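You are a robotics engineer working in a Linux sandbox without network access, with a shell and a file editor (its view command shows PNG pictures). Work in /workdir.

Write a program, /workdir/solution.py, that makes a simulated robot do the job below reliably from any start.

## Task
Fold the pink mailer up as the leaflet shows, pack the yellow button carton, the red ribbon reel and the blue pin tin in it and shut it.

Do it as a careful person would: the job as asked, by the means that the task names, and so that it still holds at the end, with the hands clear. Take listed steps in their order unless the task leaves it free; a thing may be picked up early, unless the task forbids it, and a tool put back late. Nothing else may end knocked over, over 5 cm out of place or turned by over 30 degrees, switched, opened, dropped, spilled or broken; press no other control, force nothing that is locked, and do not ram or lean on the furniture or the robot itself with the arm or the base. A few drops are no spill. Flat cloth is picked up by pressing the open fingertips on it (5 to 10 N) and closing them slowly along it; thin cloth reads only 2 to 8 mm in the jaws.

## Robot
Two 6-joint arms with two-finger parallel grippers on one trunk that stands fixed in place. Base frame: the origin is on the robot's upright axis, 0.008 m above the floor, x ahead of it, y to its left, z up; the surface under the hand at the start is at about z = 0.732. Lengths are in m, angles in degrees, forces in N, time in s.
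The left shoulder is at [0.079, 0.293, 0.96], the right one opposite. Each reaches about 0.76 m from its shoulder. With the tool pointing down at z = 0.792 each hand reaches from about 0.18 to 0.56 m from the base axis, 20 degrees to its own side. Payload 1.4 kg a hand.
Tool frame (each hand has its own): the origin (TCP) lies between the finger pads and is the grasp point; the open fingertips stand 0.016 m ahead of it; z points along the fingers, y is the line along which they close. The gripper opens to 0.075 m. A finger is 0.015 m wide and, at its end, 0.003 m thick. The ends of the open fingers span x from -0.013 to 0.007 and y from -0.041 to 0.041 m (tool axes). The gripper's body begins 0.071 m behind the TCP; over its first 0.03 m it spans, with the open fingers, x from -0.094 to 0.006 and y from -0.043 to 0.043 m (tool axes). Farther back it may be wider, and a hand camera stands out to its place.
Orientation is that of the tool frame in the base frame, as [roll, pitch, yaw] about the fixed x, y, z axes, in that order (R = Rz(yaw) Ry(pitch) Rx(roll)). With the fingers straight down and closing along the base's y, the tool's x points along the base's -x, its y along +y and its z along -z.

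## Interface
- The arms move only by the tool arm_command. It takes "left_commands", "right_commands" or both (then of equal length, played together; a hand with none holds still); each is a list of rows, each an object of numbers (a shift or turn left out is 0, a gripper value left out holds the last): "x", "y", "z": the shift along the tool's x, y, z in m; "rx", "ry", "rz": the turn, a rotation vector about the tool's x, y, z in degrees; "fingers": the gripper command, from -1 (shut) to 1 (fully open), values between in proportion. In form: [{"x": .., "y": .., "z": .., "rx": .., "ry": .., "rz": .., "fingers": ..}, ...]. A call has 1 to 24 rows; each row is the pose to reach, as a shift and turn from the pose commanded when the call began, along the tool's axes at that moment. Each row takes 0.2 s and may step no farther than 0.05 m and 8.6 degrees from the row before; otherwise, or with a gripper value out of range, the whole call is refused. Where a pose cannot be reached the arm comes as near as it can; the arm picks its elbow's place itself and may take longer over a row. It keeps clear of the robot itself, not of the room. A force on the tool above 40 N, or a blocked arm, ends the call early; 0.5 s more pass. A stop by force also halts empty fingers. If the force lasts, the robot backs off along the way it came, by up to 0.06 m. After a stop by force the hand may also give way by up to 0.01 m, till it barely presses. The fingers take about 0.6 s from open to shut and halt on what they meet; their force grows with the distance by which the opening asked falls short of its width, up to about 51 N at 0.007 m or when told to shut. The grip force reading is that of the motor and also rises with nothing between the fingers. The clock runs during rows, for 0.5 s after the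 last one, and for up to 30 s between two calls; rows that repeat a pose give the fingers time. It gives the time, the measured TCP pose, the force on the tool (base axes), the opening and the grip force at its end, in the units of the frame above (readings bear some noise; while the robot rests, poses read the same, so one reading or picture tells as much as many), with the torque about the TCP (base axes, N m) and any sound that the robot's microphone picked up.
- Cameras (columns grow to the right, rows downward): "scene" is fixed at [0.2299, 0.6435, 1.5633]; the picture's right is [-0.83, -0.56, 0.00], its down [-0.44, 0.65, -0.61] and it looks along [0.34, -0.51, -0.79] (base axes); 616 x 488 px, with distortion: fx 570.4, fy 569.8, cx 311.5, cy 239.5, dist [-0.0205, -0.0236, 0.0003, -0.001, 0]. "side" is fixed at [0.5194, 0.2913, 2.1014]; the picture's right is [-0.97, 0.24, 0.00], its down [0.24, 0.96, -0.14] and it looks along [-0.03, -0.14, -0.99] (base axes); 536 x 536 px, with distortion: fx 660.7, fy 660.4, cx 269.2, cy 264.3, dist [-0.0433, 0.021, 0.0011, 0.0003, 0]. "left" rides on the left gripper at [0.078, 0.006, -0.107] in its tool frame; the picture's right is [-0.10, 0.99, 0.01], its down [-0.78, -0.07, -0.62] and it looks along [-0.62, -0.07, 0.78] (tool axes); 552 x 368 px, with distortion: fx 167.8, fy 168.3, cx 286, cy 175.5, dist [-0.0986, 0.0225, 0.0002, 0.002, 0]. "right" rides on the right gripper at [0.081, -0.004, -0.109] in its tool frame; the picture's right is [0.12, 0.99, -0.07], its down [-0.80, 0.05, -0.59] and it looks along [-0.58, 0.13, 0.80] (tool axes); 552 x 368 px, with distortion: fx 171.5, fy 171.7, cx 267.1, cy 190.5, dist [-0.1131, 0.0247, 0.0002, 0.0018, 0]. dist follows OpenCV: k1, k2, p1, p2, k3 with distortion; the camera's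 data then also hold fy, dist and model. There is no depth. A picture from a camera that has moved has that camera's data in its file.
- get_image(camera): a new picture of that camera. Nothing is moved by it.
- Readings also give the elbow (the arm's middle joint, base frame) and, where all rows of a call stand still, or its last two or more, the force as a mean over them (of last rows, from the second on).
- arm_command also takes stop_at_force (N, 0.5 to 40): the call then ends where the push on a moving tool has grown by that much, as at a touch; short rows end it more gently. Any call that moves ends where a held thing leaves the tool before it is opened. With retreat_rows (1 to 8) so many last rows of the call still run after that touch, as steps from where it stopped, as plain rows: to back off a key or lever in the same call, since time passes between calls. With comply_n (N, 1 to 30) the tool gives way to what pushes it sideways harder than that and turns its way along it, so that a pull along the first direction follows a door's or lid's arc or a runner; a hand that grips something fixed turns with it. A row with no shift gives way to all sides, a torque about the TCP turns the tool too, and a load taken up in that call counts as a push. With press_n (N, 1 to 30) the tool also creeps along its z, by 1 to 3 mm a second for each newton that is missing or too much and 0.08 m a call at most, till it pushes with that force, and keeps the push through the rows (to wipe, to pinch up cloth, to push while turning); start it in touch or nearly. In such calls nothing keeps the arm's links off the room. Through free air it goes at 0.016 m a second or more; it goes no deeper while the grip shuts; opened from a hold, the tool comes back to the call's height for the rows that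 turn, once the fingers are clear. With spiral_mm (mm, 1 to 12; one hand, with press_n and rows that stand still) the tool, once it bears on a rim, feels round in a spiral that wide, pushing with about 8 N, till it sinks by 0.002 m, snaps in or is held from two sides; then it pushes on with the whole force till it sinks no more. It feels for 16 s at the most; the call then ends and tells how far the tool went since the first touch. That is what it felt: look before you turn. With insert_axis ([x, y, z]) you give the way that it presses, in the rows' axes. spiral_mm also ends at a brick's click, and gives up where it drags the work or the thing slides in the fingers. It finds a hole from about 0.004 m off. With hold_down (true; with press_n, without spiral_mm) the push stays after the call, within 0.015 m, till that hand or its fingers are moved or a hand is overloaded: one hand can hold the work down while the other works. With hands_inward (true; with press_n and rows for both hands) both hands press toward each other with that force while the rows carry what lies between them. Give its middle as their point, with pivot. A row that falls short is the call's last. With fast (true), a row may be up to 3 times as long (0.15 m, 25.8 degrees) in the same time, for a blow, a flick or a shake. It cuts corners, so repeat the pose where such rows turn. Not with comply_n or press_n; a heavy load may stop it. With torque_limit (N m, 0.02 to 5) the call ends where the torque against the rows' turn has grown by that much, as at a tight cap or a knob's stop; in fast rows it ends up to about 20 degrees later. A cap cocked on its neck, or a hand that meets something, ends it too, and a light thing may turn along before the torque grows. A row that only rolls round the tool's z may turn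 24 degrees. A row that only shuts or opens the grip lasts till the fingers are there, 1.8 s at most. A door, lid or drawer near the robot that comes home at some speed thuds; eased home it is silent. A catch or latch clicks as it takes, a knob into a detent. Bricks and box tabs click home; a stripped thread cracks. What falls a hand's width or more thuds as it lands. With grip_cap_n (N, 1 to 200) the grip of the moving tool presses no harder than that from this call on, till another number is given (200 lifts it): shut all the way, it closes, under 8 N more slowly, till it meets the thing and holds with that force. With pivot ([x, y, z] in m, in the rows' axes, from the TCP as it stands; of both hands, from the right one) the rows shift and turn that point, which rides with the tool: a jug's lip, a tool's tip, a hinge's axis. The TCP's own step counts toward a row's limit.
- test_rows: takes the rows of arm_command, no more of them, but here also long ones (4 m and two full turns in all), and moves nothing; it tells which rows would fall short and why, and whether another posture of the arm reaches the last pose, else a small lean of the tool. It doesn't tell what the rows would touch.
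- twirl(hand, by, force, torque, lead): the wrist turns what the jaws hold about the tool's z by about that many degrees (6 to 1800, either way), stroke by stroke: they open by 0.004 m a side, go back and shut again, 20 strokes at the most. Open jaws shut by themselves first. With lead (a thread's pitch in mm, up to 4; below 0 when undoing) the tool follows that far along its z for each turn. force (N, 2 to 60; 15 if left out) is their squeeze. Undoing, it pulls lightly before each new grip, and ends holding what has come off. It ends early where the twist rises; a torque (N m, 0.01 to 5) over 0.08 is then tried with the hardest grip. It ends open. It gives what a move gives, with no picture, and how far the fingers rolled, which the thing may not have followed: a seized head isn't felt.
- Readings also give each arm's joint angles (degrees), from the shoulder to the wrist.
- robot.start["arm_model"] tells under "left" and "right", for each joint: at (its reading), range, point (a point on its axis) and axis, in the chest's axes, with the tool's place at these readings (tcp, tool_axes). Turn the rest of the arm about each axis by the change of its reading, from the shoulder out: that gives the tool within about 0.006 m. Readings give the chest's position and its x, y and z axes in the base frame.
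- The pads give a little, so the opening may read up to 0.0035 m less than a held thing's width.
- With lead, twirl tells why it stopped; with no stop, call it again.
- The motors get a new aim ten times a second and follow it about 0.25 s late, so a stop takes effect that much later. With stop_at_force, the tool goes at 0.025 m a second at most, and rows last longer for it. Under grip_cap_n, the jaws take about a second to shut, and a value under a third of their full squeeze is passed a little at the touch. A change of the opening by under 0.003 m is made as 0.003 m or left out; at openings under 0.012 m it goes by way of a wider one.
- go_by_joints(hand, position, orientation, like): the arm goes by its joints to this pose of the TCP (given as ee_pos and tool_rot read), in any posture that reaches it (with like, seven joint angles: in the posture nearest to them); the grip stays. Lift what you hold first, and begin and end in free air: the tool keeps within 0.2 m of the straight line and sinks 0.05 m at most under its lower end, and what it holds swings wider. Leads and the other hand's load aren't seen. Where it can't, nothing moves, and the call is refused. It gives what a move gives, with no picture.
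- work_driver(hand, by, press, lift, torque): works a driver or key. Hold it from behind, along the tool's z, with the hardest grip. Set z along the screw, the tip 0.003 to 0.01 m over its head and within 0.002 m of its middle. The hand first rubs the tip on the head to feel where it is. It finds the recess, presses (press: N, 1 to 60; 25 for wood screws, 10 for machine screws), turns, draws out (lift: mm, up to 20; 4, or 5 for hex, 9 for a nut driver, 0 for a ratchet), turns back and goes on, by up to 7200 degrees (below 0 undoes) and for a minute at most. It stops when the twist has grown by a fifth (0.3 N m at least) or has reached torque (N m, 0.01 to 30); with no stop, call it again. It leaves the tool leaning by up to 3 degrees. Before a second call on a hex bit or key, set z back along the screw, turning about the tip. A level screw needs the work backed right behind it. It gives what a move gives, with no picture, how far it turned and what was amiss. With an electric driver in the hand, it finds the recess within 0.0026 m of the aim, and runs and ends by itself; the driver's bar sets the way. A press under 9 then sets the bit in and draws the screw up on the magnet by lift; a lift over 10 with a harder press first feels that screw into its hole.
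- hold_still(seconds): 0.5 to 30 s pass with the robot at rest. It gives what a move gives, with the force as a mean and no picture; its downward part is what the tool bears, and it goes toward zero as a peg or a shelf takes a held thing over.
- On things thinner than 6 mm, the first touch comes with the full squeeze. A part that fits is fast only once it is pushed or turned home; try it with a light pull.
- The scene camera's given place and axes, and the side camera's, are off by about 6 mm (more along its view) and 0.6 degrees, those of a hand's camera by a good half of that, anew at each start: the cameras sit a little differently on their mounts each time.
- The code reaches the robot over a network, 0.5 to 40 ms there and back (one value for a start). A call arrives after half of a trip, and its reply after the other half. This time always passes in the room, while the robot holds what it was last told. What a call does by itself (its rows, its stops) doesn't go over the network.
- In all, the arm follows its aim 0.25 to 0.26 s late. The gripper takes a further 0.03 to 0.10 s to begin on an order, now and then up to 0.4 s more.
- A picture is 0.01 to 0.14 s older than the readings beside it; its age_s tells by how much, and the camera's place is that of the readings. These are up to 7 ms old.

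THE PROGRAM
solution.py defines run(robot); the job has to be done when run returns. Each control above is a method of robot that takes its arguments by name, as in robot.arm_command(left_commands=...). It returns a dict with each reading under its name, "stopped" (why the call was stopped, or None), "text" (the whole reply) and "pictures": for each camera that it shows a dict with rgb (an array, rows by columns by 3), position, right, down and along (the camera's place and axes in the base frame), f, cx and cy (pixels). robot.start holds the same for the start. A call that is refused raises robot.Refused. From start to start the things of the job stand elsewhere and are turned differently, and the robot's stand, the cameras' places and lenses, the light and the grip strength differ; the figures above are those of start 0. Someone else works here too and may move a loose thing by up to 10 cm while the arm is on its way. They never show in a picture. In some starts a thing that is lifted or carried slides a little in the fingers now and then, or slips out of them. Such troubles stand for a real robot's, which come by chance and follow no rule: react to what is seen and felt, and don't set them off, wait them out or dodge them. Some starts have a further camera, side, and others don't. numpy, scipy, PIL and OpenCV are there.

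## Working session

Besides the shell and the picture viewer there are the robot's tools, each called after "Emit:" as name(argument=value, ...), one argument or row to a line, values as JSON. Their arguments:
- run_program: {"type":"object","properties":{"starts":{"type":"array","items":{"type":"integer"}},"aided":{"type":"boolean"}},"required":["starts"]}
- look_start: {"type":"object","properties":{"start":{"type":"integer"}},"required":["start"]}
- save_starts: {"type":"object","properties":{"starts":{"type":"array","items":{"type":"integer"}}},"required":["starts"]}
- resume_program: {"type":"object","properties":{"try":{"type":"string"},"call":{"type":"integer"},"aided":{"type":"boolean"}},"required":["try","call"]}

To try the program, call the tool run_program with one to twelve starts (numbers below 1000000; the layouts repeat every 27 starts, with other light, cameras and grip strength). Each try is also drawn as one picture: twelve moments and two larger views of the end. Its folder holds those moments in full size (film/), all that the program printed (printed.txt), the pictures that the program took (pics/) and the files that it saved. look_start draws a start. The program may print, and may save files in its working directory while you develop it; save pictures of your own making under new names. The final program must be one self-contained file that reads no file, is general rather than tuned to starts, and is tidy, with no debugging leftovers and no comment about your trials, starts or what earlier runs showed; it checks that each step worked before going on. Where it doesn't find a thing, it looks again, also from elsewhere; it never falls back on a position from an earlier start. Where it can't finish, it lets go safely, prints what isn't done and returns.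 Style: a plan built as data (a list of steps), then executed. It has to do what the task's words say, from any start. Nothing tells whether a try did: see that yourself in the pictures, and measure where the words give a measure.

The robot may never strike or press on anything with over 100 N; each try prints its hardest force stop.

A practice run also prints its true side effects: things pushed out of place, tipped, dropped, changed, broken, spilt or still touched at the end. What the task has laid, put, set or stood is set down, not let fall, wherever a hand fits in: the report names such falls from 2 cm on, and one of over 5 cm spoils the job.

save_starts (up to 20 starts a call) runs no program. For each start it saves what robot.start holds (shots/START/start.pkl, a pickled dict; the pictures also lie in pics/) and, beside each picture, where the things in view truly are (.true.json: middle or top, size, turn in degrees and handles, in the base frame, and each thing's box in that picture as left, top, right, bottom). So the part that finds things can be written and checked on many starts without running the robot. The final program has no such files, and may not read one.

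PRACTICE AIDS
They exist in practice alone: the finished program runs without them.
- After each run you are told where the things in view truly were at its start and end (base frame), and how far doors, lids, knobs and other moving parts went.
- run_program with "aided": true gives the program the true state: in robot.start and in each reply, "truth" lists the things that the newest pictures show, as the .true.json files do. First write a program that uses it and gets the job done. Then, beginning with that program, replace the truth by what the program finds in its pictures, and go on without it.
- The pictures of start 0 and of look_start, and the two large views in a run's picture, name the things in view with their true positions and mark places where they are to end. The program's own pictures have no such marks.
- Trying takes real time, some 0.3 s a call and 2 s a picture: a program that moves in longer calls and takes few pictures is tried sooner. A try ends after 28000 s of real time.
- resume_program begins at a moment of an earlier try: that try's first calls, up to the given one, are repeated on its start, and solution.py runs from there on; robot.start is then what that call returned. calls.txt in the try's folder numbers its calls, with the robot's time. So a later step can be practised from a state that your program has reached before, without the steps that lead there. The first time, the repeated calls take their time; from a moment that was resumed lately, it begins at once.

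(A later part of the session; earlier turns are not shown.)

View /workdir/tmp/a.png

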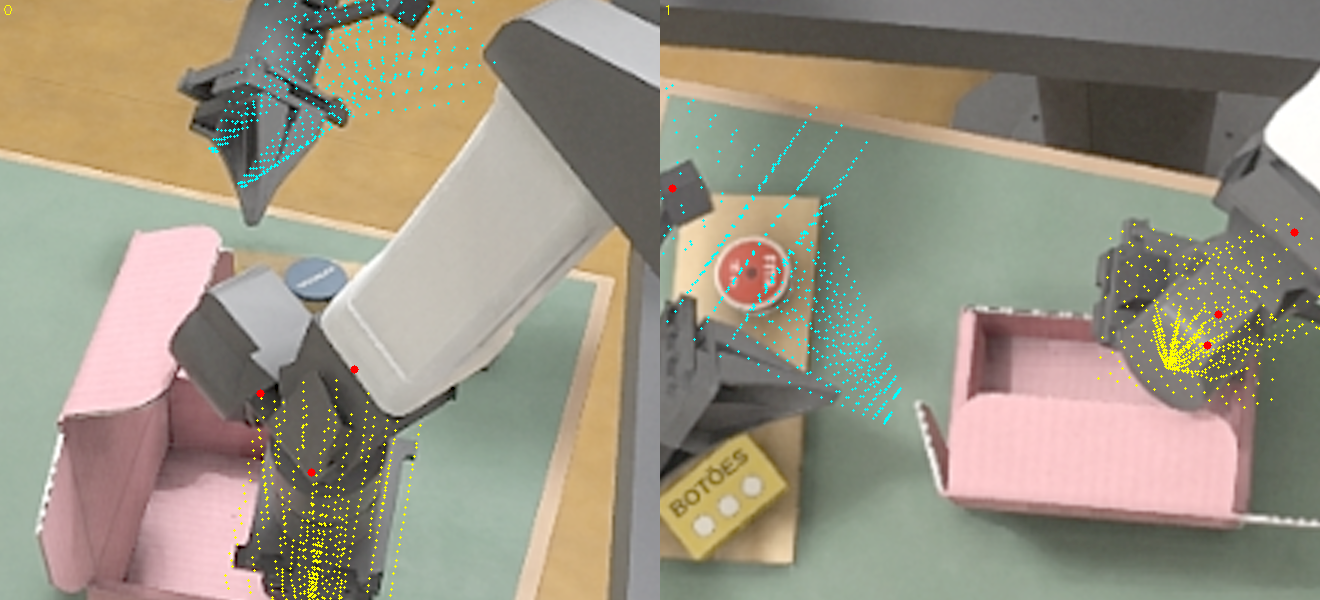

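```bash
cd /workdir && cat solution.py && cat dev/ops.py
```

```text
import sys; sys.path[:0]=['/workdir/dev']
from ops import *
def run(robot):
    g=resume(robot,'080'); g.look()
    if g.ang['outerL']<85 or g.ang['outerR']<85: return
    clamp(g,'left'); shift(g,'left',.38,.02,0); seat(g,'left'); tuck(g,'right'); wing(g,'right'); unclamp(g,'left')
    clamp(g,'right'); seat(g,'right'); wing(g,'left'); unclamp(g,'right'); close(g,'right')
from ex import *
I=np.interp
OTHER={'left':'right','right':'left'}
def side(h): return (lambda w:w) if h=='left' else mir
def sc(d): return np.sin(np.radians(d)),np.cos(np.radians(d))
def hand(yaw,pitch,lean): return rot(Y,-pitch)@ori(yaw,0,-lean)
def go(g,h,ways,speed=50,spin=35,**k): return g.move(speed,spin,**k,**{h:side(h)(ways)})
def back_off(w,d): return w.but(-d*w.R[:,2],force=(0,0,0),torque=(0,0,0))
PARK=Way((0,190,130),hand(0,20,20))
def hold(g,h,w):
    g.fix(); M=side(h); g.swing(**{h:M(back_off(w,100))}); go(g,h,back_off(w,15),120); g.press(h,M(w),20); g.fix()
def leave(g,h):
    w=g.arm[h].way; g.move(120,**{h:[back_off(w,0),back_off(w,100)]}); park(g,h)
def park(g,h): g.swing(**{h:side(h)(PARK)})
def drag(g,x,y,yaw=0):
    def D(w,f=0): L=Way((0,125,w),hand(0,10,15),0,(0,0,-f)); return dict(left=L,right=mir(L))
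    g.fix(); g.swing(**D(30)); g.move(**D(0)); g.move(**D(0,3)); g.origin[:2]=x,y; g.axes=rot(Z,yaw)
    for k in range(3):
        g.move(30,10,**D(0,3)); g.truth('drag'); l,r=(g.arm[h].tip()[0] for h in g.arm)
        g.origin[:2]+=[x,y]-(l+r)[:2]/2; g.axes=rot(Z,yaw-np.degrees(np.arctan2((r-l)[0],(l-r)[1])))@g.axes
    g.fix(); g.move(**D(0,3)); g.move(**D(0)); g.move(**D(40)); g.truth('up'); g.fix()
def prise(g,h,hinge,out,R0,width,top=42,wide=75,inset=6,force=24,grip=16):
    """pivot finger inside the hinge, the other outside the free edge"""
    ax=np.cross(out,Z); hinge=np.array(hinge,float); a=g.arm[h]; g.fix()
    P=lambda w,t,gap=wide,f=0,m=0:rear(hinge-inset*out+w*Z,rot(ax,t)@R0,gap,out,-f*Z,m*ax)
    g.swing(**{h:P(45,-2)}); g.move(**{h:P(20,-2)}); g.creep(h,P(0,-2)); a.push*=0
    g.move(keep=True,**{h:[P(0,-2,wide,force*k,-.3*k) for k in(.2,.55,1)]})
    g.move(keep=True,grip=grip,**{h:P(0,-2,width+4,force,-.3).but(gap=width-8)})
    g.move(200,50,keep=True,**{h:[P(1+t/25,t,width+4-t/15,force-t/8,.3).but(gap=width-8) for t in np.arange(9.5,top,9.5)]}); g.truth('prise')
    if a.width>width-6: g.wait(2)
    g.move(60,35,**{h:[P(2,top*.55,width,force*.4).but(gap=width-8),P(2,top*.55,wide,3),P(25,top*.55),P(50,0)]}); g.truth('rel')
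def sweep(g,h,ways,tag='',**k):
    ok=g.follow(h,side(h)(ways),**k); g.truth(f'{tag} {"" if ok else "JAM"}{g.arm[h].effort.round()}'); return ok
def front_wall(g):
    P=lambda u,w,gap=50,f=(0,0,0):rear((u,25,w),hand(-90,20,30),gap,X,f)
    def A(r,th,fr=0,fn=0,deep=0):
        N=rot(Y,th); p=-59*X+N@(-r,0,-1)+deep*np.array([.34,0,-.94]); return P(p[0],p[2],40,N@(fr,0,fn))
    hold(g,'left',Way((30,15,1),hand(0,0,35))); g.swing(right=mir(P(-130,50))); go(g,'right',[P(-130,20),P(-128,4)])
    sweep(g,'right',[A(62,t,2,2.5,13) for t in(22,34,46,58,70)],70) and sweep(g,'right',[A(48,t,0,4) for t in(85,100,115,130)],130) and sweep(g,'right',[A(48,142,0,5)],142,tol=2.5)
    g.wait(5); go(g,'right',[A(48,t) for t in(130,110,90)]+[P(-75,46),P(-80,90)],70); g.truth('rel'); park(g,'right'); leave(g,'left')
SIDE_HOLD=Way((0,128,1),hand(0,10,38))
def back_wall(g):
    W=lambda th,r,v=58,f=0,n=0:Way(on('back',dict(back=th),(59+r,v,n+I(th,(20,90),(-25,-3)))),hand(0,I(th,(20,100),(25,0)),42),0,f*rot(Y,-th)@Z)
    hold(g,'right',SIDE_HOLD); g.swing(left=W(20,196,110,0,70))
    go(g,'left',[W(20,196,100,0,15),W(20,196,85),W(20,196)]+[W(t,206-t/3,58,1.2) for t in range(30,91,10)],80)
    go(g,'left',[W(102,165,58,1.5),W(115,120,58,2),W(122,80,50,3)],60)
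    sweep(g,'left',[W(128,52,30,4),W(141,50,30,5)],141,tol=2.5); g.wait(5)
    go(g,'left',[W(128,55,30),W(118,90,50),W(108,150),W(95,175),W(76,175),W(70,190,190)],80); g.look('rel'); park(g,'left')
def ear_way(s,e,f=0):
    """left ear of the front (s=-1) or back (s=1) wall"""
    sn,cs=sc(e); d=np.array([-s*sn,cs,0]); n=np.array([-s*cs,-sn,0])
    pitch=I(e,(0,70,150),(-8,4,22) if s>0 else (12,4,-6))
    return Way(np.array([61*s,90,I(e,(0,90),(14,18))])+42*d-3.5*n,hand(I(e,(0,120),(55,70)),pitch,30),0,f*n)
def ear(g,h,s,top=150):
    g.fix(); w=ear_way(s,0).but((s*20,0,0)); g.swing(**{h:side(h)(Way((0,175,60),hand(55,10,30)))})
    go(g,h,[w.but((-s*30,36,25)),w.but((0,30,5)),w],90)
    sweep(g,h,[ear_way(s,e,1.2) for e in(0,20,40)],'ear40',limit=8) and sweep(g,h,[ear_way(s,e,1) for e in(60,80,100)],100,limit=8) and sweep(g,h,[ear_way(s,e,1) for e in(120,138,top)],top,limit=8,tol=3)
    g.wait(5)
    go(g,h,[ear_way(s,e) for e in(135,115,95,80)]+[ear_way(s,80).but((-5,60,40))],70); g.look('rel')
def flap_way(alpha,bend,f=0):
    D=lambda a:np.array([0,*sc(a)[::-1]]); phi=alpha+bend
    C=np.array([-12,93.3,0])+63.1*D(alpha)+6.6*D(alpha+bend/2); R=hand(0,24,I(phi,(60,130,200,250),(40,25,15,0)))
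    edge=C+60*D(phi)+22*R[:,2]*(0,1,1)-9*D(180-40); face=C+40*D(phi)-I(phi,(150,220),(4.5,1.5))*D(phi+90); k=I(phi,(50,80),(0,1)); p=edge+k*(face-edge); p[2]=max(p[2],3)
    return rear(p,R,I(phi,(110,170),(0,72)) if phi<190 else 95-p[1]+I(phi,(190,230),(14,0)),Y,f*D(phi+90))
CLAMP=Way((-59,40,6),hand(-90,0,28))
def clamp(g,h):
    g.fix(); w=CLAMP.but((-6,0,0),gap=50); g.swing(**{h:side(h)(back_off(w,95))}); go(g,h,w,80); go(g,h,[CLAMP.but(gap=12),CLAMP],grip=25); g.truth('clamp')
def tilt(g,h,deg,about=100):
    T=rot(X,-deg); go(g,h,Way(about*Y+T@(CLAMP.p-about*Y),T@CLAMP.R),30,10); g.truth('tilt')
def seat(g,h): go(g,h,CLAMP,30,10); g.press(h,side(h)(CLAMP),12); g.truth('seat'); g.fix()
def lid_way(th,r,v=58,f=0,n=0): return Way(on('back',dict(back=th),(59+r,v,n+I(th,(20,90),(-25,-3)))),hand(0,I(th,(20,100),(25,0)),42),0,f*rot(Y,-th)@Z)
def nudge(g,h):
    g.swing(**{h:side(h)(lid_way(66,195,170))}); go(g,h,[lid_way(66,195),lid_way(80,195,f=.5),lid_way(98,195,f=.5)],90); g.truth('nudge')
    go(g,h,[lid_way(74,195),lid_way(74,195,170)],90); g.look('rel'); park(g,h)
def flap(g,h):
    o=OTHER[h]; tilt(g,o,8); w=flap_way(10,8); g.swing(**{h:side(h)(w.but((0,30,50)))})
    go(g,h,[w.but((0,28,8)),w]); g.truth('under'); seat(g,o)
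    for ab in(((16,16),(24,24),(35,30),(50,34),(65,36),(80,40),(90,48)),((90,65),(90,80),(90,95),(90,110),(90,125),(90,140),(90,152))):
        if not sweep(g,h,[flap_way(*x,1.5) for x in ab],ab[-1],grip=45): return False
    W=lambda lean=0,m=0,f=0,gap=0:Way((-9,89.4-lean*.27,32),hand(0,24,lean),gap,(0,0,-f),m*X)
    T=lambda t:g.truth(f'{t} {g.last[h+"_gripper_force"]} {g.arm[h].width:.1f} {turn(g.axes.T@g.arm[h].tip()[1]@hand(0,20,0).T).round(1)}')
    go(g,h,[W()]*3,grip=35); T('pinch')
    for l,m in((0,.6),(-2,1),(-4,1.2),(-7,1.4),(-10,1.5)): go(g,h,W(l,m,12)); T('roll')
    go(g,h,[W(-5,.7,8),W(0,0,4),W()]); T('back'); go(g,h,[W(gap=30),W(gap=30).but(60*Z)],80); g.truth('rel')
    if g.ang['outer'+h[0].upper()]<80 and 'truth' in g.robot.start: return False
    t=side(h)(Way((-12,87,67),hand(0,22,0),3)); g.move(**{h:t.but(18*Z)}); g.creep(h,t); g.truth('top')
    for f in(10,16,22): g.move(keep=True,**{h:t.but(-2*Z,force=-f*Z)}); g.truth(f)
    g.move(**{h:[t.but(force=-15*Z),t,t.but(40*Z)]}); g.look('rel'); park(g,h); return True
def unclamp(g,h): w=CLAMP.but((-4,0,0),gap=40); go(g,h,[CLAMP,w,back_off(w,95)],80); park(g,h)
def tuck_way(t,gap=0,out=0,m=0):
    return back_off(Way(on('tuck',dict(back=89,lid=-t/10,tuck=t*1.1),(250,45,0)),hand(-90,t,56),gap,torque=-m*Y),out)
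def tuck(g,h,top=80):
    g.fix(); g.swing(**{h:side(h)(tuck_way(0,45,75))}); go(g,h,tuck_way(0,45),80); go(g,h,[tuck_way(0,12),tuck_way(0)],grip=35); g.truth('tuck')
    go(g,h,[tuck_way(t,m=.2) for t in np.linspace(15,top,6)],spin=45); g.truth('rolled'); g.wait(4)
    go(g,h,[tuck_way(t) for t in(65,50)]+[tuck_way(50,24),tuck_way(50,24,75)],80,50); g.look('rel')
def wing_way(e,f=0):
    sn,cs=sc(e); d=np.array([-sn,cs,0]); n=np.array([-cs,-sn,0])
    return Way(np.array([61,82,130])+40*d-3.5*n,hand(I(e,(0,120),(55,70)),I(e,(0,70,150),(-15,10,35)),52),0,f*n)
def wing(g,h,top=152):
    w=wing_way(0).but((16,0,0)); g.swing(**{h:side(h)(w.but((0,45,20)))}); go(g,h,w,90)
    sweep(g,h,[wing_way(e,2) for e in(0,20,40)],'wing40') and sweep(g,h,[wing_way(e,2.5) for e in(60,80,100)],100) and sweep(g,h,[wing_way(e,2.5) for e in(120,138,top)],top,tol=3)
    g.wait(5)
    go(g,h,[wing_way(e) for e in(135,115,95,80)]+[wing_way(80).but((0,60,10))],70); g.look('rel'); park(g,h)
def corner(l,t,d): return on('tuck' if d>0 else 'lid',dict(back=89,lid=l+1,tuck=t),(236.8+d,5,-1.5))
CS,CT,CL=28,116,45
CG=np.linalg.norm(corner(0,CT,CS)-corner(0,CT,-CS))
def CA(l,k,gap,f=0): return rear(corner(l,k,CS),hand(-90,max(-8,l-90+CT/2),CL),gap,X,-f*Z)
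def CB(l,pitch,gap,f): return rear(corner(l,CT,-CS),hand(-90,pitch,CL),gap,-X,-f*Z)
def close(g,h):
    A,B,t,gap=CA,CB,CT,CG
    g.fix(); g.swing(**{h:side(h)(A(0,50,60).but((0,90,35)))}); go(g,h,[A(0,50,60).but(30*Z),A(0,50,60).but(8*Z)],80)
    for l,k,gp in((2,60,60),(6,80,60),(13,100,55),(24,t,45),(24,t,gap)): sweep(g,h,[A(l,k,gp,4)],(l,k),grip=20)
    for l in(40,56,73): go(g,h,[A(l-8,t,gap,3),A(l,t,gap,2)]); g.truth(l)
    g.snap('in',('side',OTHER[h]))
    go(g,h,[B(74,25,55,3),B(76,15,70,3)]); g.truth('open'); go(g,h,[B(84,10,70,4),B(91,10,70,8)]); g.truth('down'); g.wait(4)
    go(g,h,[B(90,10,70,0),B(90,10,70,0).but(60*Z)]); g.truth('rel'); park(g,h); g.look('end')
def shift(g,h,x,y,yaw):
    g.origin[:2]=x,y; g.axes=rot(Z,yaw); go(g,h,CLAMP.but(Z),40,15); g.truth('shift')
```

```bash
cd /workdir && cat dev/arm.py && cat dev/ex.py
```

```text
import numpy as np, cv2
from scipy.spatial.transform import Rotation as Rot
from kin import rot, Rm, rpy
from model import *
X,Y,Z=np.eye(3)
JOINTS=[0,1,3,4,5,6]
TIP=np.array([0,0,0.016])
FRICTION=np.array([.48,.48,.5,1.05,1.05,.78]); LOADED=np.array([0,.135,.13,.22,.1,0]); DROOP=np.array([0,.033,.027,.06,.2,0]); MASS=np.array([1.3,.9,.46,.36,.6])
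RUN_UP=np.array([.4,.4,.4,.8,.8,.8])
LAG=np.array([0,0,0,0.8,0.6,0.6])
def rv(w): 
    n=np.linalg.norm(w); return rot(w,n) if n>1e-9 else np.eye(3)
def turn(R): return Rot.from_matrix(R).as_rotvec(degrees=True)
# offsets 0:6, play 6:12, shift 12:15, tilt 15:18, links 18:23, lateral 23:25, warp 25:34, sag 34:37, mount 37:43
PRIOR=np.r_[[0]*6,-.2,-.06,-.05,-.08,-.16,-.05,0,0,0,0,-.7,0,[0]*5,0,0,[0]*9,0,0,0,[0]*6].astype(float)
SPREAD=np.r_[1,1,1,3,3,3,[.05]*6,10,10,10,.5,.5,1,6,2,2,2,2,2,2,[1]*9,.1,.1,.3,3,3,4,.4,.4,.4].astype(float)
class Arm:
    def __init__(s,start,side):
        m=start['arm_model'][side]; s.side=side
        C=np.array(start['chest axes']).T; c=np.array(start['chest position'])
        s.at=np.array(m['at'])[JOINTS]; s.rng=np.array(m['range'])[JOINTS]
        s.pt=np.array(m['point'])[JOINTS]@C.T+c; s.ax=np.array(m['axis'])[JOINTS]@C.T
        s.ax/=np.linalg.norm(s.ax,axis=1)[:,None]
        s.K=np.array([np.cross(np.eye(3),a) for a in s.ax]); s.K2=s.K@s.K
        s.tcp=C@m['tcp']+c; s.R0=Rm(start[side+'_tool_rot'])
        s.cal=PRIOR.copy(); s.cal[15:18]=0
        s.sent=(np.array(start[side+'_ee_pos']),s.R0); s.goal=s.at.copy(); s.push=np.zeros(6); s.bias=np.zeros(6); s.q=s.at.copy(); s.gap=75
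    def chain(s,q):
        t=np.radians(q-s.at)[:,None,None]; Q=np.eye(3)+np.sin(t)*s.K+(1-np.cos(t))*s.K2
        R=np.eye(3);t=np.zeros(3);pts=np.empty((6,3));axs=np.empty((6,3))
        for i in range(6):
            pts[i]=R@s.pt[i]+t; axs[i]=R@s.ax[i]; R=R@Q[i]; t=pts[i]-R@s.pt[i]
        return R@s.tcp+t,R@s.R0,pts,axs
    def true(s,q,drive=0,cal=None):
        c=s.cal if cal is None else cal
        p,R,pts,axs=s.chain(q+c[:6]+c[6:12]*drive)
        d=np.diff(pts,axis=0); d/=np.linalg.norm(d,axis=1)[:,None]
        p=p+1e-3*(c[18:23]@d+c[23:25]@axs[[1,4]]+10*(p-[.38,.1,.82])@c[25:34].reshape(3,3))
        T=rv(c[15:18]); mid=np.array([.38,.1,.82])
        return T@(p-mid)+mid+1e-3*c[12:15],T@R,pts,axs
    def solve(s,p,R,q=None,fk=None,n=30):
        """joint angles for a pose; at a joint's limit the fingertip keeps its place and the hand's lean gives way"""
        lo,hi=s.rng[:,0]+6,s.rng[:,1]-6; q=np.clip(s.goal if q is None else q,lo,hi); fk=fk or s.true; p=p+R@TIP
        for _ in range(n):
            pp,RR,pts,axs=fk(q); pp=pp+RR@TIP
            e=np.r_[p-pp,0.02*np.radians(turn(R@RR.T))]; J=np.r_[np.cross(axs,pp-pts).T,0.02*axs.T]; free=np.ones(6,bool)
            for _ in range(3):
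                d=np.degrees(np.linalg.solve((J*free).T@(J*free)+(1e-6+.1*e@e)*np.eye(6),(J*free).T@e)); stuck=(q<=lo)&(d<0)|(q>=hi)&(d>0)
                if not stuck.any(): break
                free&=~stuck
            big=np.abs(d).max(); q=np.clip(q+d*min(1,25/max(big,1e-9)),lo,hi)
            if big<.05: break
        return q,np.linalg.norm(e)
    def lead(s,q,push):
        p,R,pts,axs=s.chain(q); com=np.r_[(pts[1:5]+pts[2:6])/2,[pts[5]+.04*R[:,2]]]
        t=np.array([9.81*MASS[max(j-1,0):]@np.cross(Z,com[max(j-1,0):]-pts[j])@axs[j] for j in range(6)])
        return push*(FRICTION+LOADED*abs(t)-s.cal[6:12])-DROOP*t
    def tip(s):
        p,R=s.true(s.q,s.push)[:2]; return p+R@TIP,R
    def aim(s):
        p,R=s.true(s.goal)[:2]; return p+R@TIP,R
STIFFNESS=np.radians([80,80,80,10,10,10.])
class Way:
    def __init__(s,p,R,gap=0,force=(0,0,0),torque=(0,0,0)): s.torque=np.array(torque,float); s.p=np.array(p,float); s.R=R; s.gap=gap; s.force=np.array(force,float)
    def but(s,shift=0,**k): return Way(**{**s.__dict__,'p':s.p+shift,**k})
class Rig:
    def __init__(s,robot):
        s.robot=robot; s.arm={h:Arm(robot.start,h) for h in('left','right')}; s.take(robot.start); s.origin=np.zeros(3); s.axes=np.eye(3)
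        for a in s.arm.values(): a.load=np.zeros(6); a.step=0*a.load
    def take(s,o):
        s.last=o
        for h,a in s.arm.items():
            a.read=(np.array(o[h+'_ee_pos']),Rm(o[h+'_tool_rot'])); a.q=np.array(o[h+'_joint angles'])[JOINTS]
            a.force=np.array(o[h+'_wrist_force']); a.width=o[h+'_grip_width']*1000
    def play(s,tracks,**kw):
        """tracks: hand -> list of (joint angles, gap, extra angles that bear the load)"""
        n=max(map(len,tracks.values()))
        for k in range(0,n,24):
            cmds={}
            for h,tr in tracks.items():
                a=s.arm[h]; p0,R0=a.sent; rows=[]
                for i in range(k,min(n,k+24)):
                    q,a.gap,a.load=tr[min(i,len(tr)-1)]
                    a.push=np.clip(a.push+(q-a.goal)/0.15,-1,1); a.goal=q
                    nxt=tr[i+1][0]-q if i+1<min(len(tr),k+24) else 0*q
                    p,R=a.chain(np.clip(q+a.load+a.lead(q,a.push)+LAG*nxt,a.rng[:,0]+.5,a.rng[:,1]-.5))[:2]; a.sent=(p,R)
                    rows.append(dict(zip(('x','y','z','rx','ry','rz','fingers'),np.r_[R0.T@(p-p0),turn(R0.T@R),np.clip(a.gap/37.5-1,-1,1)].tolist())))
                cmds[h+'_commands']=rows
            o=s.robot.arm_command(**cmds,fast=True,**kw); s.take(o)
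            extra={k:v for k,v in o.items() if k not in s.robot.start and 'allow a turn' not in k and 'mean force' not in k and k!='stops so far'}
            if extra: s.log('EXTRA',extra)
            if o['stopped'] and 'left the tool' in o['stopped']:
                row=k+int(o['stopped'].split()[3])
                for a in s.arm.values(): a.sent=a.read
                return s.play({h:tracks[h][min(row,len(tracks[h]))-1:] if h in tracks else [(a.goal,a.gap,a.load)] for h,a in s.arm.items()})
            if o['stopped']:
                s.log('STOPPED',o['stopped'])
                for h in tracks:
                    a=s.arm[h]; a.sent=a.read; a.goal=a.q.copy(); a.push*=0; a.load=0*a.load; a.bias*=0
                return False
        return True
    def world(s,w): return s.origin+s.axes@w.p/1000,s.axes@w.R
    def tip(s,h): return (s.arm[h].tip()[0]-s.origin)@s.axes*1000
    def track(s,h,ways,speed=50,spin=35):
        a=s.arm[h]; p0,R0=a.aim(); g0=a.gap; l0=a.load; q=a.goal; tr=[]
        for w in ways:
            p,R=s.world(w); t=turn(R@R0.T); qs=[]
            n=int(max(np.linalg.norm(p-p0)*1000/speed,np.linalg.norm(t)/spin,abs(w.gap-g0)/100)/0.2+0.999) or 1
            for f in np.arange(1,n+1)/n:
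                Rt=rv(t*f)@R0; q,e=a.solve(p0+f*(p-p0)-Rt@TIP,Rt,q); qs.append((q,f))
                if e>0.01: raise RuntimeError(f'UNREACHABLE {h} {e} {q.round()}')
            pts,axs=a.chain(q)[2:]; l=(np.cross(axs,p-pts)@(s.axes@w.force)+axs@(s.axes@w.torque))/STIFFNESS+a.bias
            tr+=[(q,g0+f*(w.gap-g0),l0+f*(l-l0)) for q,f in qs]; p0,R0,g0,l0=p,R,w.gap,l
        a.way=w; return tr
    def move(s,speed=50,spin=35,keep=False,grip=None,**hands):
        for h in hands: s.arm[h].bias=s.arm[h].bias*keep
        return s.play({h:s.track(h,w if isinstance(w,list) else [w],speed,spin) for h,w in hands.items()},**({'grip_cap_n':grip} if grip else {}))
    def settle(s,h,ignore=None,tol=1.5,tries=3,limit=6):
        """nudge the joints until the fingertip is where it was sent"""
        a=s.arm[h]
        for _ in range(tries):
            p,R=a.aim(); e=p-a.tip()[0]; n=np.zeros(3) if ignore is None else s.axes@ignore
            if np.linalg.norm(e-n*(e@n))*1000<tol: return True
            d=a.solve(p-n*(e@n)-R@TIP,R)[0]-a.q-a.cal[6:12]*a.push; d[abs(d)<.12]=0
            bias=np.clip(a.bias+d,-limit*np.array([.3,.3,.3,1.3,1,.6]),limit*np.array([.3,.3,.3,1.3,1,.6])); a.push=np.clip(a.push+d/.15,-1,1)
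            load=a.load+bias-a.bias; a.bias=bias; s.play({h:[(a.goal,a.gap,load)]})
        return False
    def creep(s,h,w,part=.35):
        '''come to a pose with every joint running one way, and take out the lag that shows on the way'''
        a=s.arm[h]; p,R=s.world(w); end,e=a.solve(p-R@TIP,R); d=end-a.goal; a.way=w
        if e>0.01: raise RuntimeError(f'UNREACHABLE creep {h} {e} {end.round()}')
        short=lambda f,k:end-np.sign(d)*np.maximum(abs(d)*f,k*RUN_UP)
        s.play({h:[(q,w.gap,0*d) for q in np.r_[np.linspace(a.goal,short(1,2.5),3)[1:],np.linspace(short(1,2.5),short(part,1),6)[1:]]]})
        a.bias=a.goal-a.q-a.cal[6:12]*a.push
        s.play({h:[(q,w.gap,a.bias*f) for q,f in zip(np.linspace(a.goal,end,5)[1:],(.25,.5,.75,1))]})
    def follow(s,h,ways,limit=12,tol=5,speed=60,grip=None):
        '''go from pose to pose against a load, leaning in by as much as the tip lags; False where that takes over limit newtons'''
        a=s.arm[h]
        for w in ways:
            for _ in range(4):
                s.move(speed,keep=True,grip=grip,**{h:w}); lag=a.goal-a.q-a.cal[6:12]*a.push; p=a.tip()[0]; pts,axs=a.chain(a.q)[2:]
                J=np.c_[np.cross(axs,p-pts),.05*axs]; a.effort=np.linalg.lstsq(J/STIFFNESS[:,None],a.load+lag,rcond=.02)[0][:3]@s.axes
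                if np.linalg.norm(a.effort)>limit: return False
                a.bias=a.bias+.6*lag
                if np.linalg.norm(a.aim()[0]-p)*1000<tol: break
        return True
    def press(s,h,w,force):
        s.move(**{h:[w]+[w.but(force=-force*f*Z) for f in(.3,.65,1)]}); a=s.arm[h]; a.push*=0; s.play({h:[(a.goal,a.gap,a.load)]})
    def swing_track(s,h,w):
        a=s.arm[h]; p,R=s.world(w); q,e=min((a.solve(p-R@TIP,R,np.r_[a.at[:5],r],n=50) for r in (0,-90,90)),key=lambda r:r[1])
        if e>0.01: raise RuntimeError(f'UNREACHABLE swing {h} {e} {q.round()}')
        n=int(np.max(np.abs(q-a.goal)/[6,6,6,7,7,9]))+2; a.bias=0*a.bias; a.way=w
        return [(a.goal+(q-a.goal)*t,a.gap+(w.gap-a.gap)*t,a.load*(1-t)) for t in (1-np.cos(np.pi*np.arange(1,n+1)/n))/2]
    def swing(s,**hands): return s.play({h:s.swing_track(h,w) for h,w in hands.items()})
    def wait(s,t): s.take(s.robot.hold_still(seconds=t))
    def log(s,*a): print(*a,file=open('log.txt','a'))
def calibrate(a,obs):
    """obs: (q, drive, camera R and p in the tool, seen R, seen p, weight)"""
    def res(c):
        r=[(c-PRIOR)/SPREAD]
        for q,drive,Rc,pc,Rs,ps,W in obs:
            p,R=a.true(q,drive,c)[:2]
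            r.append(W@np.r_[np.radians(turn(R@rv(c[40:43])@Rc@Rs.T)),p+R@(pc+1e-3*c[37:40])-ps])
        return np.concatenate(r)
    c=a.cal.copy()
    for _ in range(3):
        r=res(c); J=np.stack([(res(c+1e-3*e)-r)/1e-3 for e in np.eye(len(c))],1); c-=np.linalg.lstsq(J,r,rcond=None)[0]
    a.cal=c; return np.sqrt(np.mean(res(c)**2))
import pickle, glob, os
from arm import *
import geo
from geo import on, flat_hand, ori
np.set_printoptions(precision=1,suppress=True,linewidth=220)
SHORT={'front wall':'front','back wall':'back','lid':'lid','tuck flap':'tuck'}
for w,c in(('left','L'),('right','R')):
    SHORT.update({f'{w} front ear':'fear'+c,f'{w} back ear':'bear'+c,f'{w} outer wall':'outer'+c,f'{w} wall top':'top'+c,f'{w} inner wall':'inner'+c,f'{w} lid wing':'wing'+c})
class Ex(Rig):
    def setup(s,cal):
        for h,c in pickle.load(open(cal,'rb')).items(): s.arm[h].cal=c
        s.ang={}; s.told={}; s.moved=[]; s.truth(); s.fix()
    def fix(s): s.truth(None); s.origin=s.c.copy(); s.axes=s.M.copy()
    def truth(s,tag='',o=None):
        o=o or s.last
        for t in o.get('truth',[]):
            n=t['name'].replace('pink mailer ','')
            if n=='pink mailer': s.c=np.array(t['centre']); s.yaw=t['yaw']+90; s.tilt=t['tilt']; s.M=rot(Z,s.yaw)
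            elif 'now' in t: s.ang[SHORT.get(n,n)]=t['now']
        if tag is None: return
        f=lambda v:','.join(f'{x:.0f}' for x in v); new={k:v for k,v in s.ang.items() if abs(v-s.told.get(k,0))>1.5}; s.told.update(new)
        s.log(tag,f"@{s.last['clock']:.1f} c",f((s.c-s.origin)@s.axes*1000),f([s.yaw,s.tilt]),' '.join(f'{k}={v:.0f}' for k,v in sorted(new.items())),'|',*[f"{h[0]} {f(s.tip(h))} e{f((a.tip()[0]-a.aim()[0])@s.axes*1000)} F{f(a.force@s.M)} g{a.width:.0f}" for h,a in s.arm.items() if h in s.moved])
    def play(s,tracks,**kw):
        s.moved=list(tracks); r=Rig.play(s,tracks,**kw); s.save()
        if (not r and 'stop_at_force' not in kw) or any('out of reach' in k for k in s.last): s.truth('ABORT'); raise RuntimeError('abort')
        return r
    def save(s): pickle.dump({k:v for k,v in s.__dict__.items() if k!='robot'},open('states.pkl','ab'))
    def look(s,tag=''):
        for c in('scene','side','left','right'): s.truth(tag if c=='right' else None,s.robot.get_image(camera=c))
    def snap(s,tag='',cams=('scene',)):
        for c in cams: o=s.robot.get_image(camera=c); s.truth(tag if c==cams[-1] else None,o); s.n=getattr(s,'n',0)+1; cv2.imwrite(f's{s.n:03d}_{tag}_{c}.png',o['pictures'][c]['rgb'][...,::-1])
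def resume(robot,run):
    f=open(glob.glob(f'/workdir/runs/{run}*/states.pkl')[0],'rb'); S=[]
    while True:
        try: S.append(pickle.load(f))
        except EOFError: break
    g=Ex.__new__(Ex); g.__dict__=[d for d in S if d['last']['clock']<=robot.start['clock']+.3][-1]; g.robot=robot
    g.log('resumed',g.last['clock'],robot.start['clock']); g.take(robot.start); g.truth(); return g
def rear(p,R,gap,push,force=(0,0,0),torque=0):
    """pose whose rear finger (seen along push) has its tip at p"""
    d=np.sign(R[:,1]@push)*R[:,1]*gap/2; return Way(np.array(p,float)+d,R,gap,force,np.cross(force,d)/1000+torque)
def unit(v): v=np.array(v,float); return v/np.linalg.norm(v)
def fork(d,y):
    """hand whose wrist lies along d from the tip and whose +y is nearest to y"""
    z=-unit(d); y=unit(y-(y@z)*z); return np.stack([np.cross(y,z),y,z],1)
FLIP=np.diag([1.,-1,1])
def mir(w): return [mir(x) for x in w] if isinstance(w,list) else Way(FLIP@w.p,FLIP@w.R@FLIP,w.gap,FLIP@w.force,-FLIP@w.torque)
```

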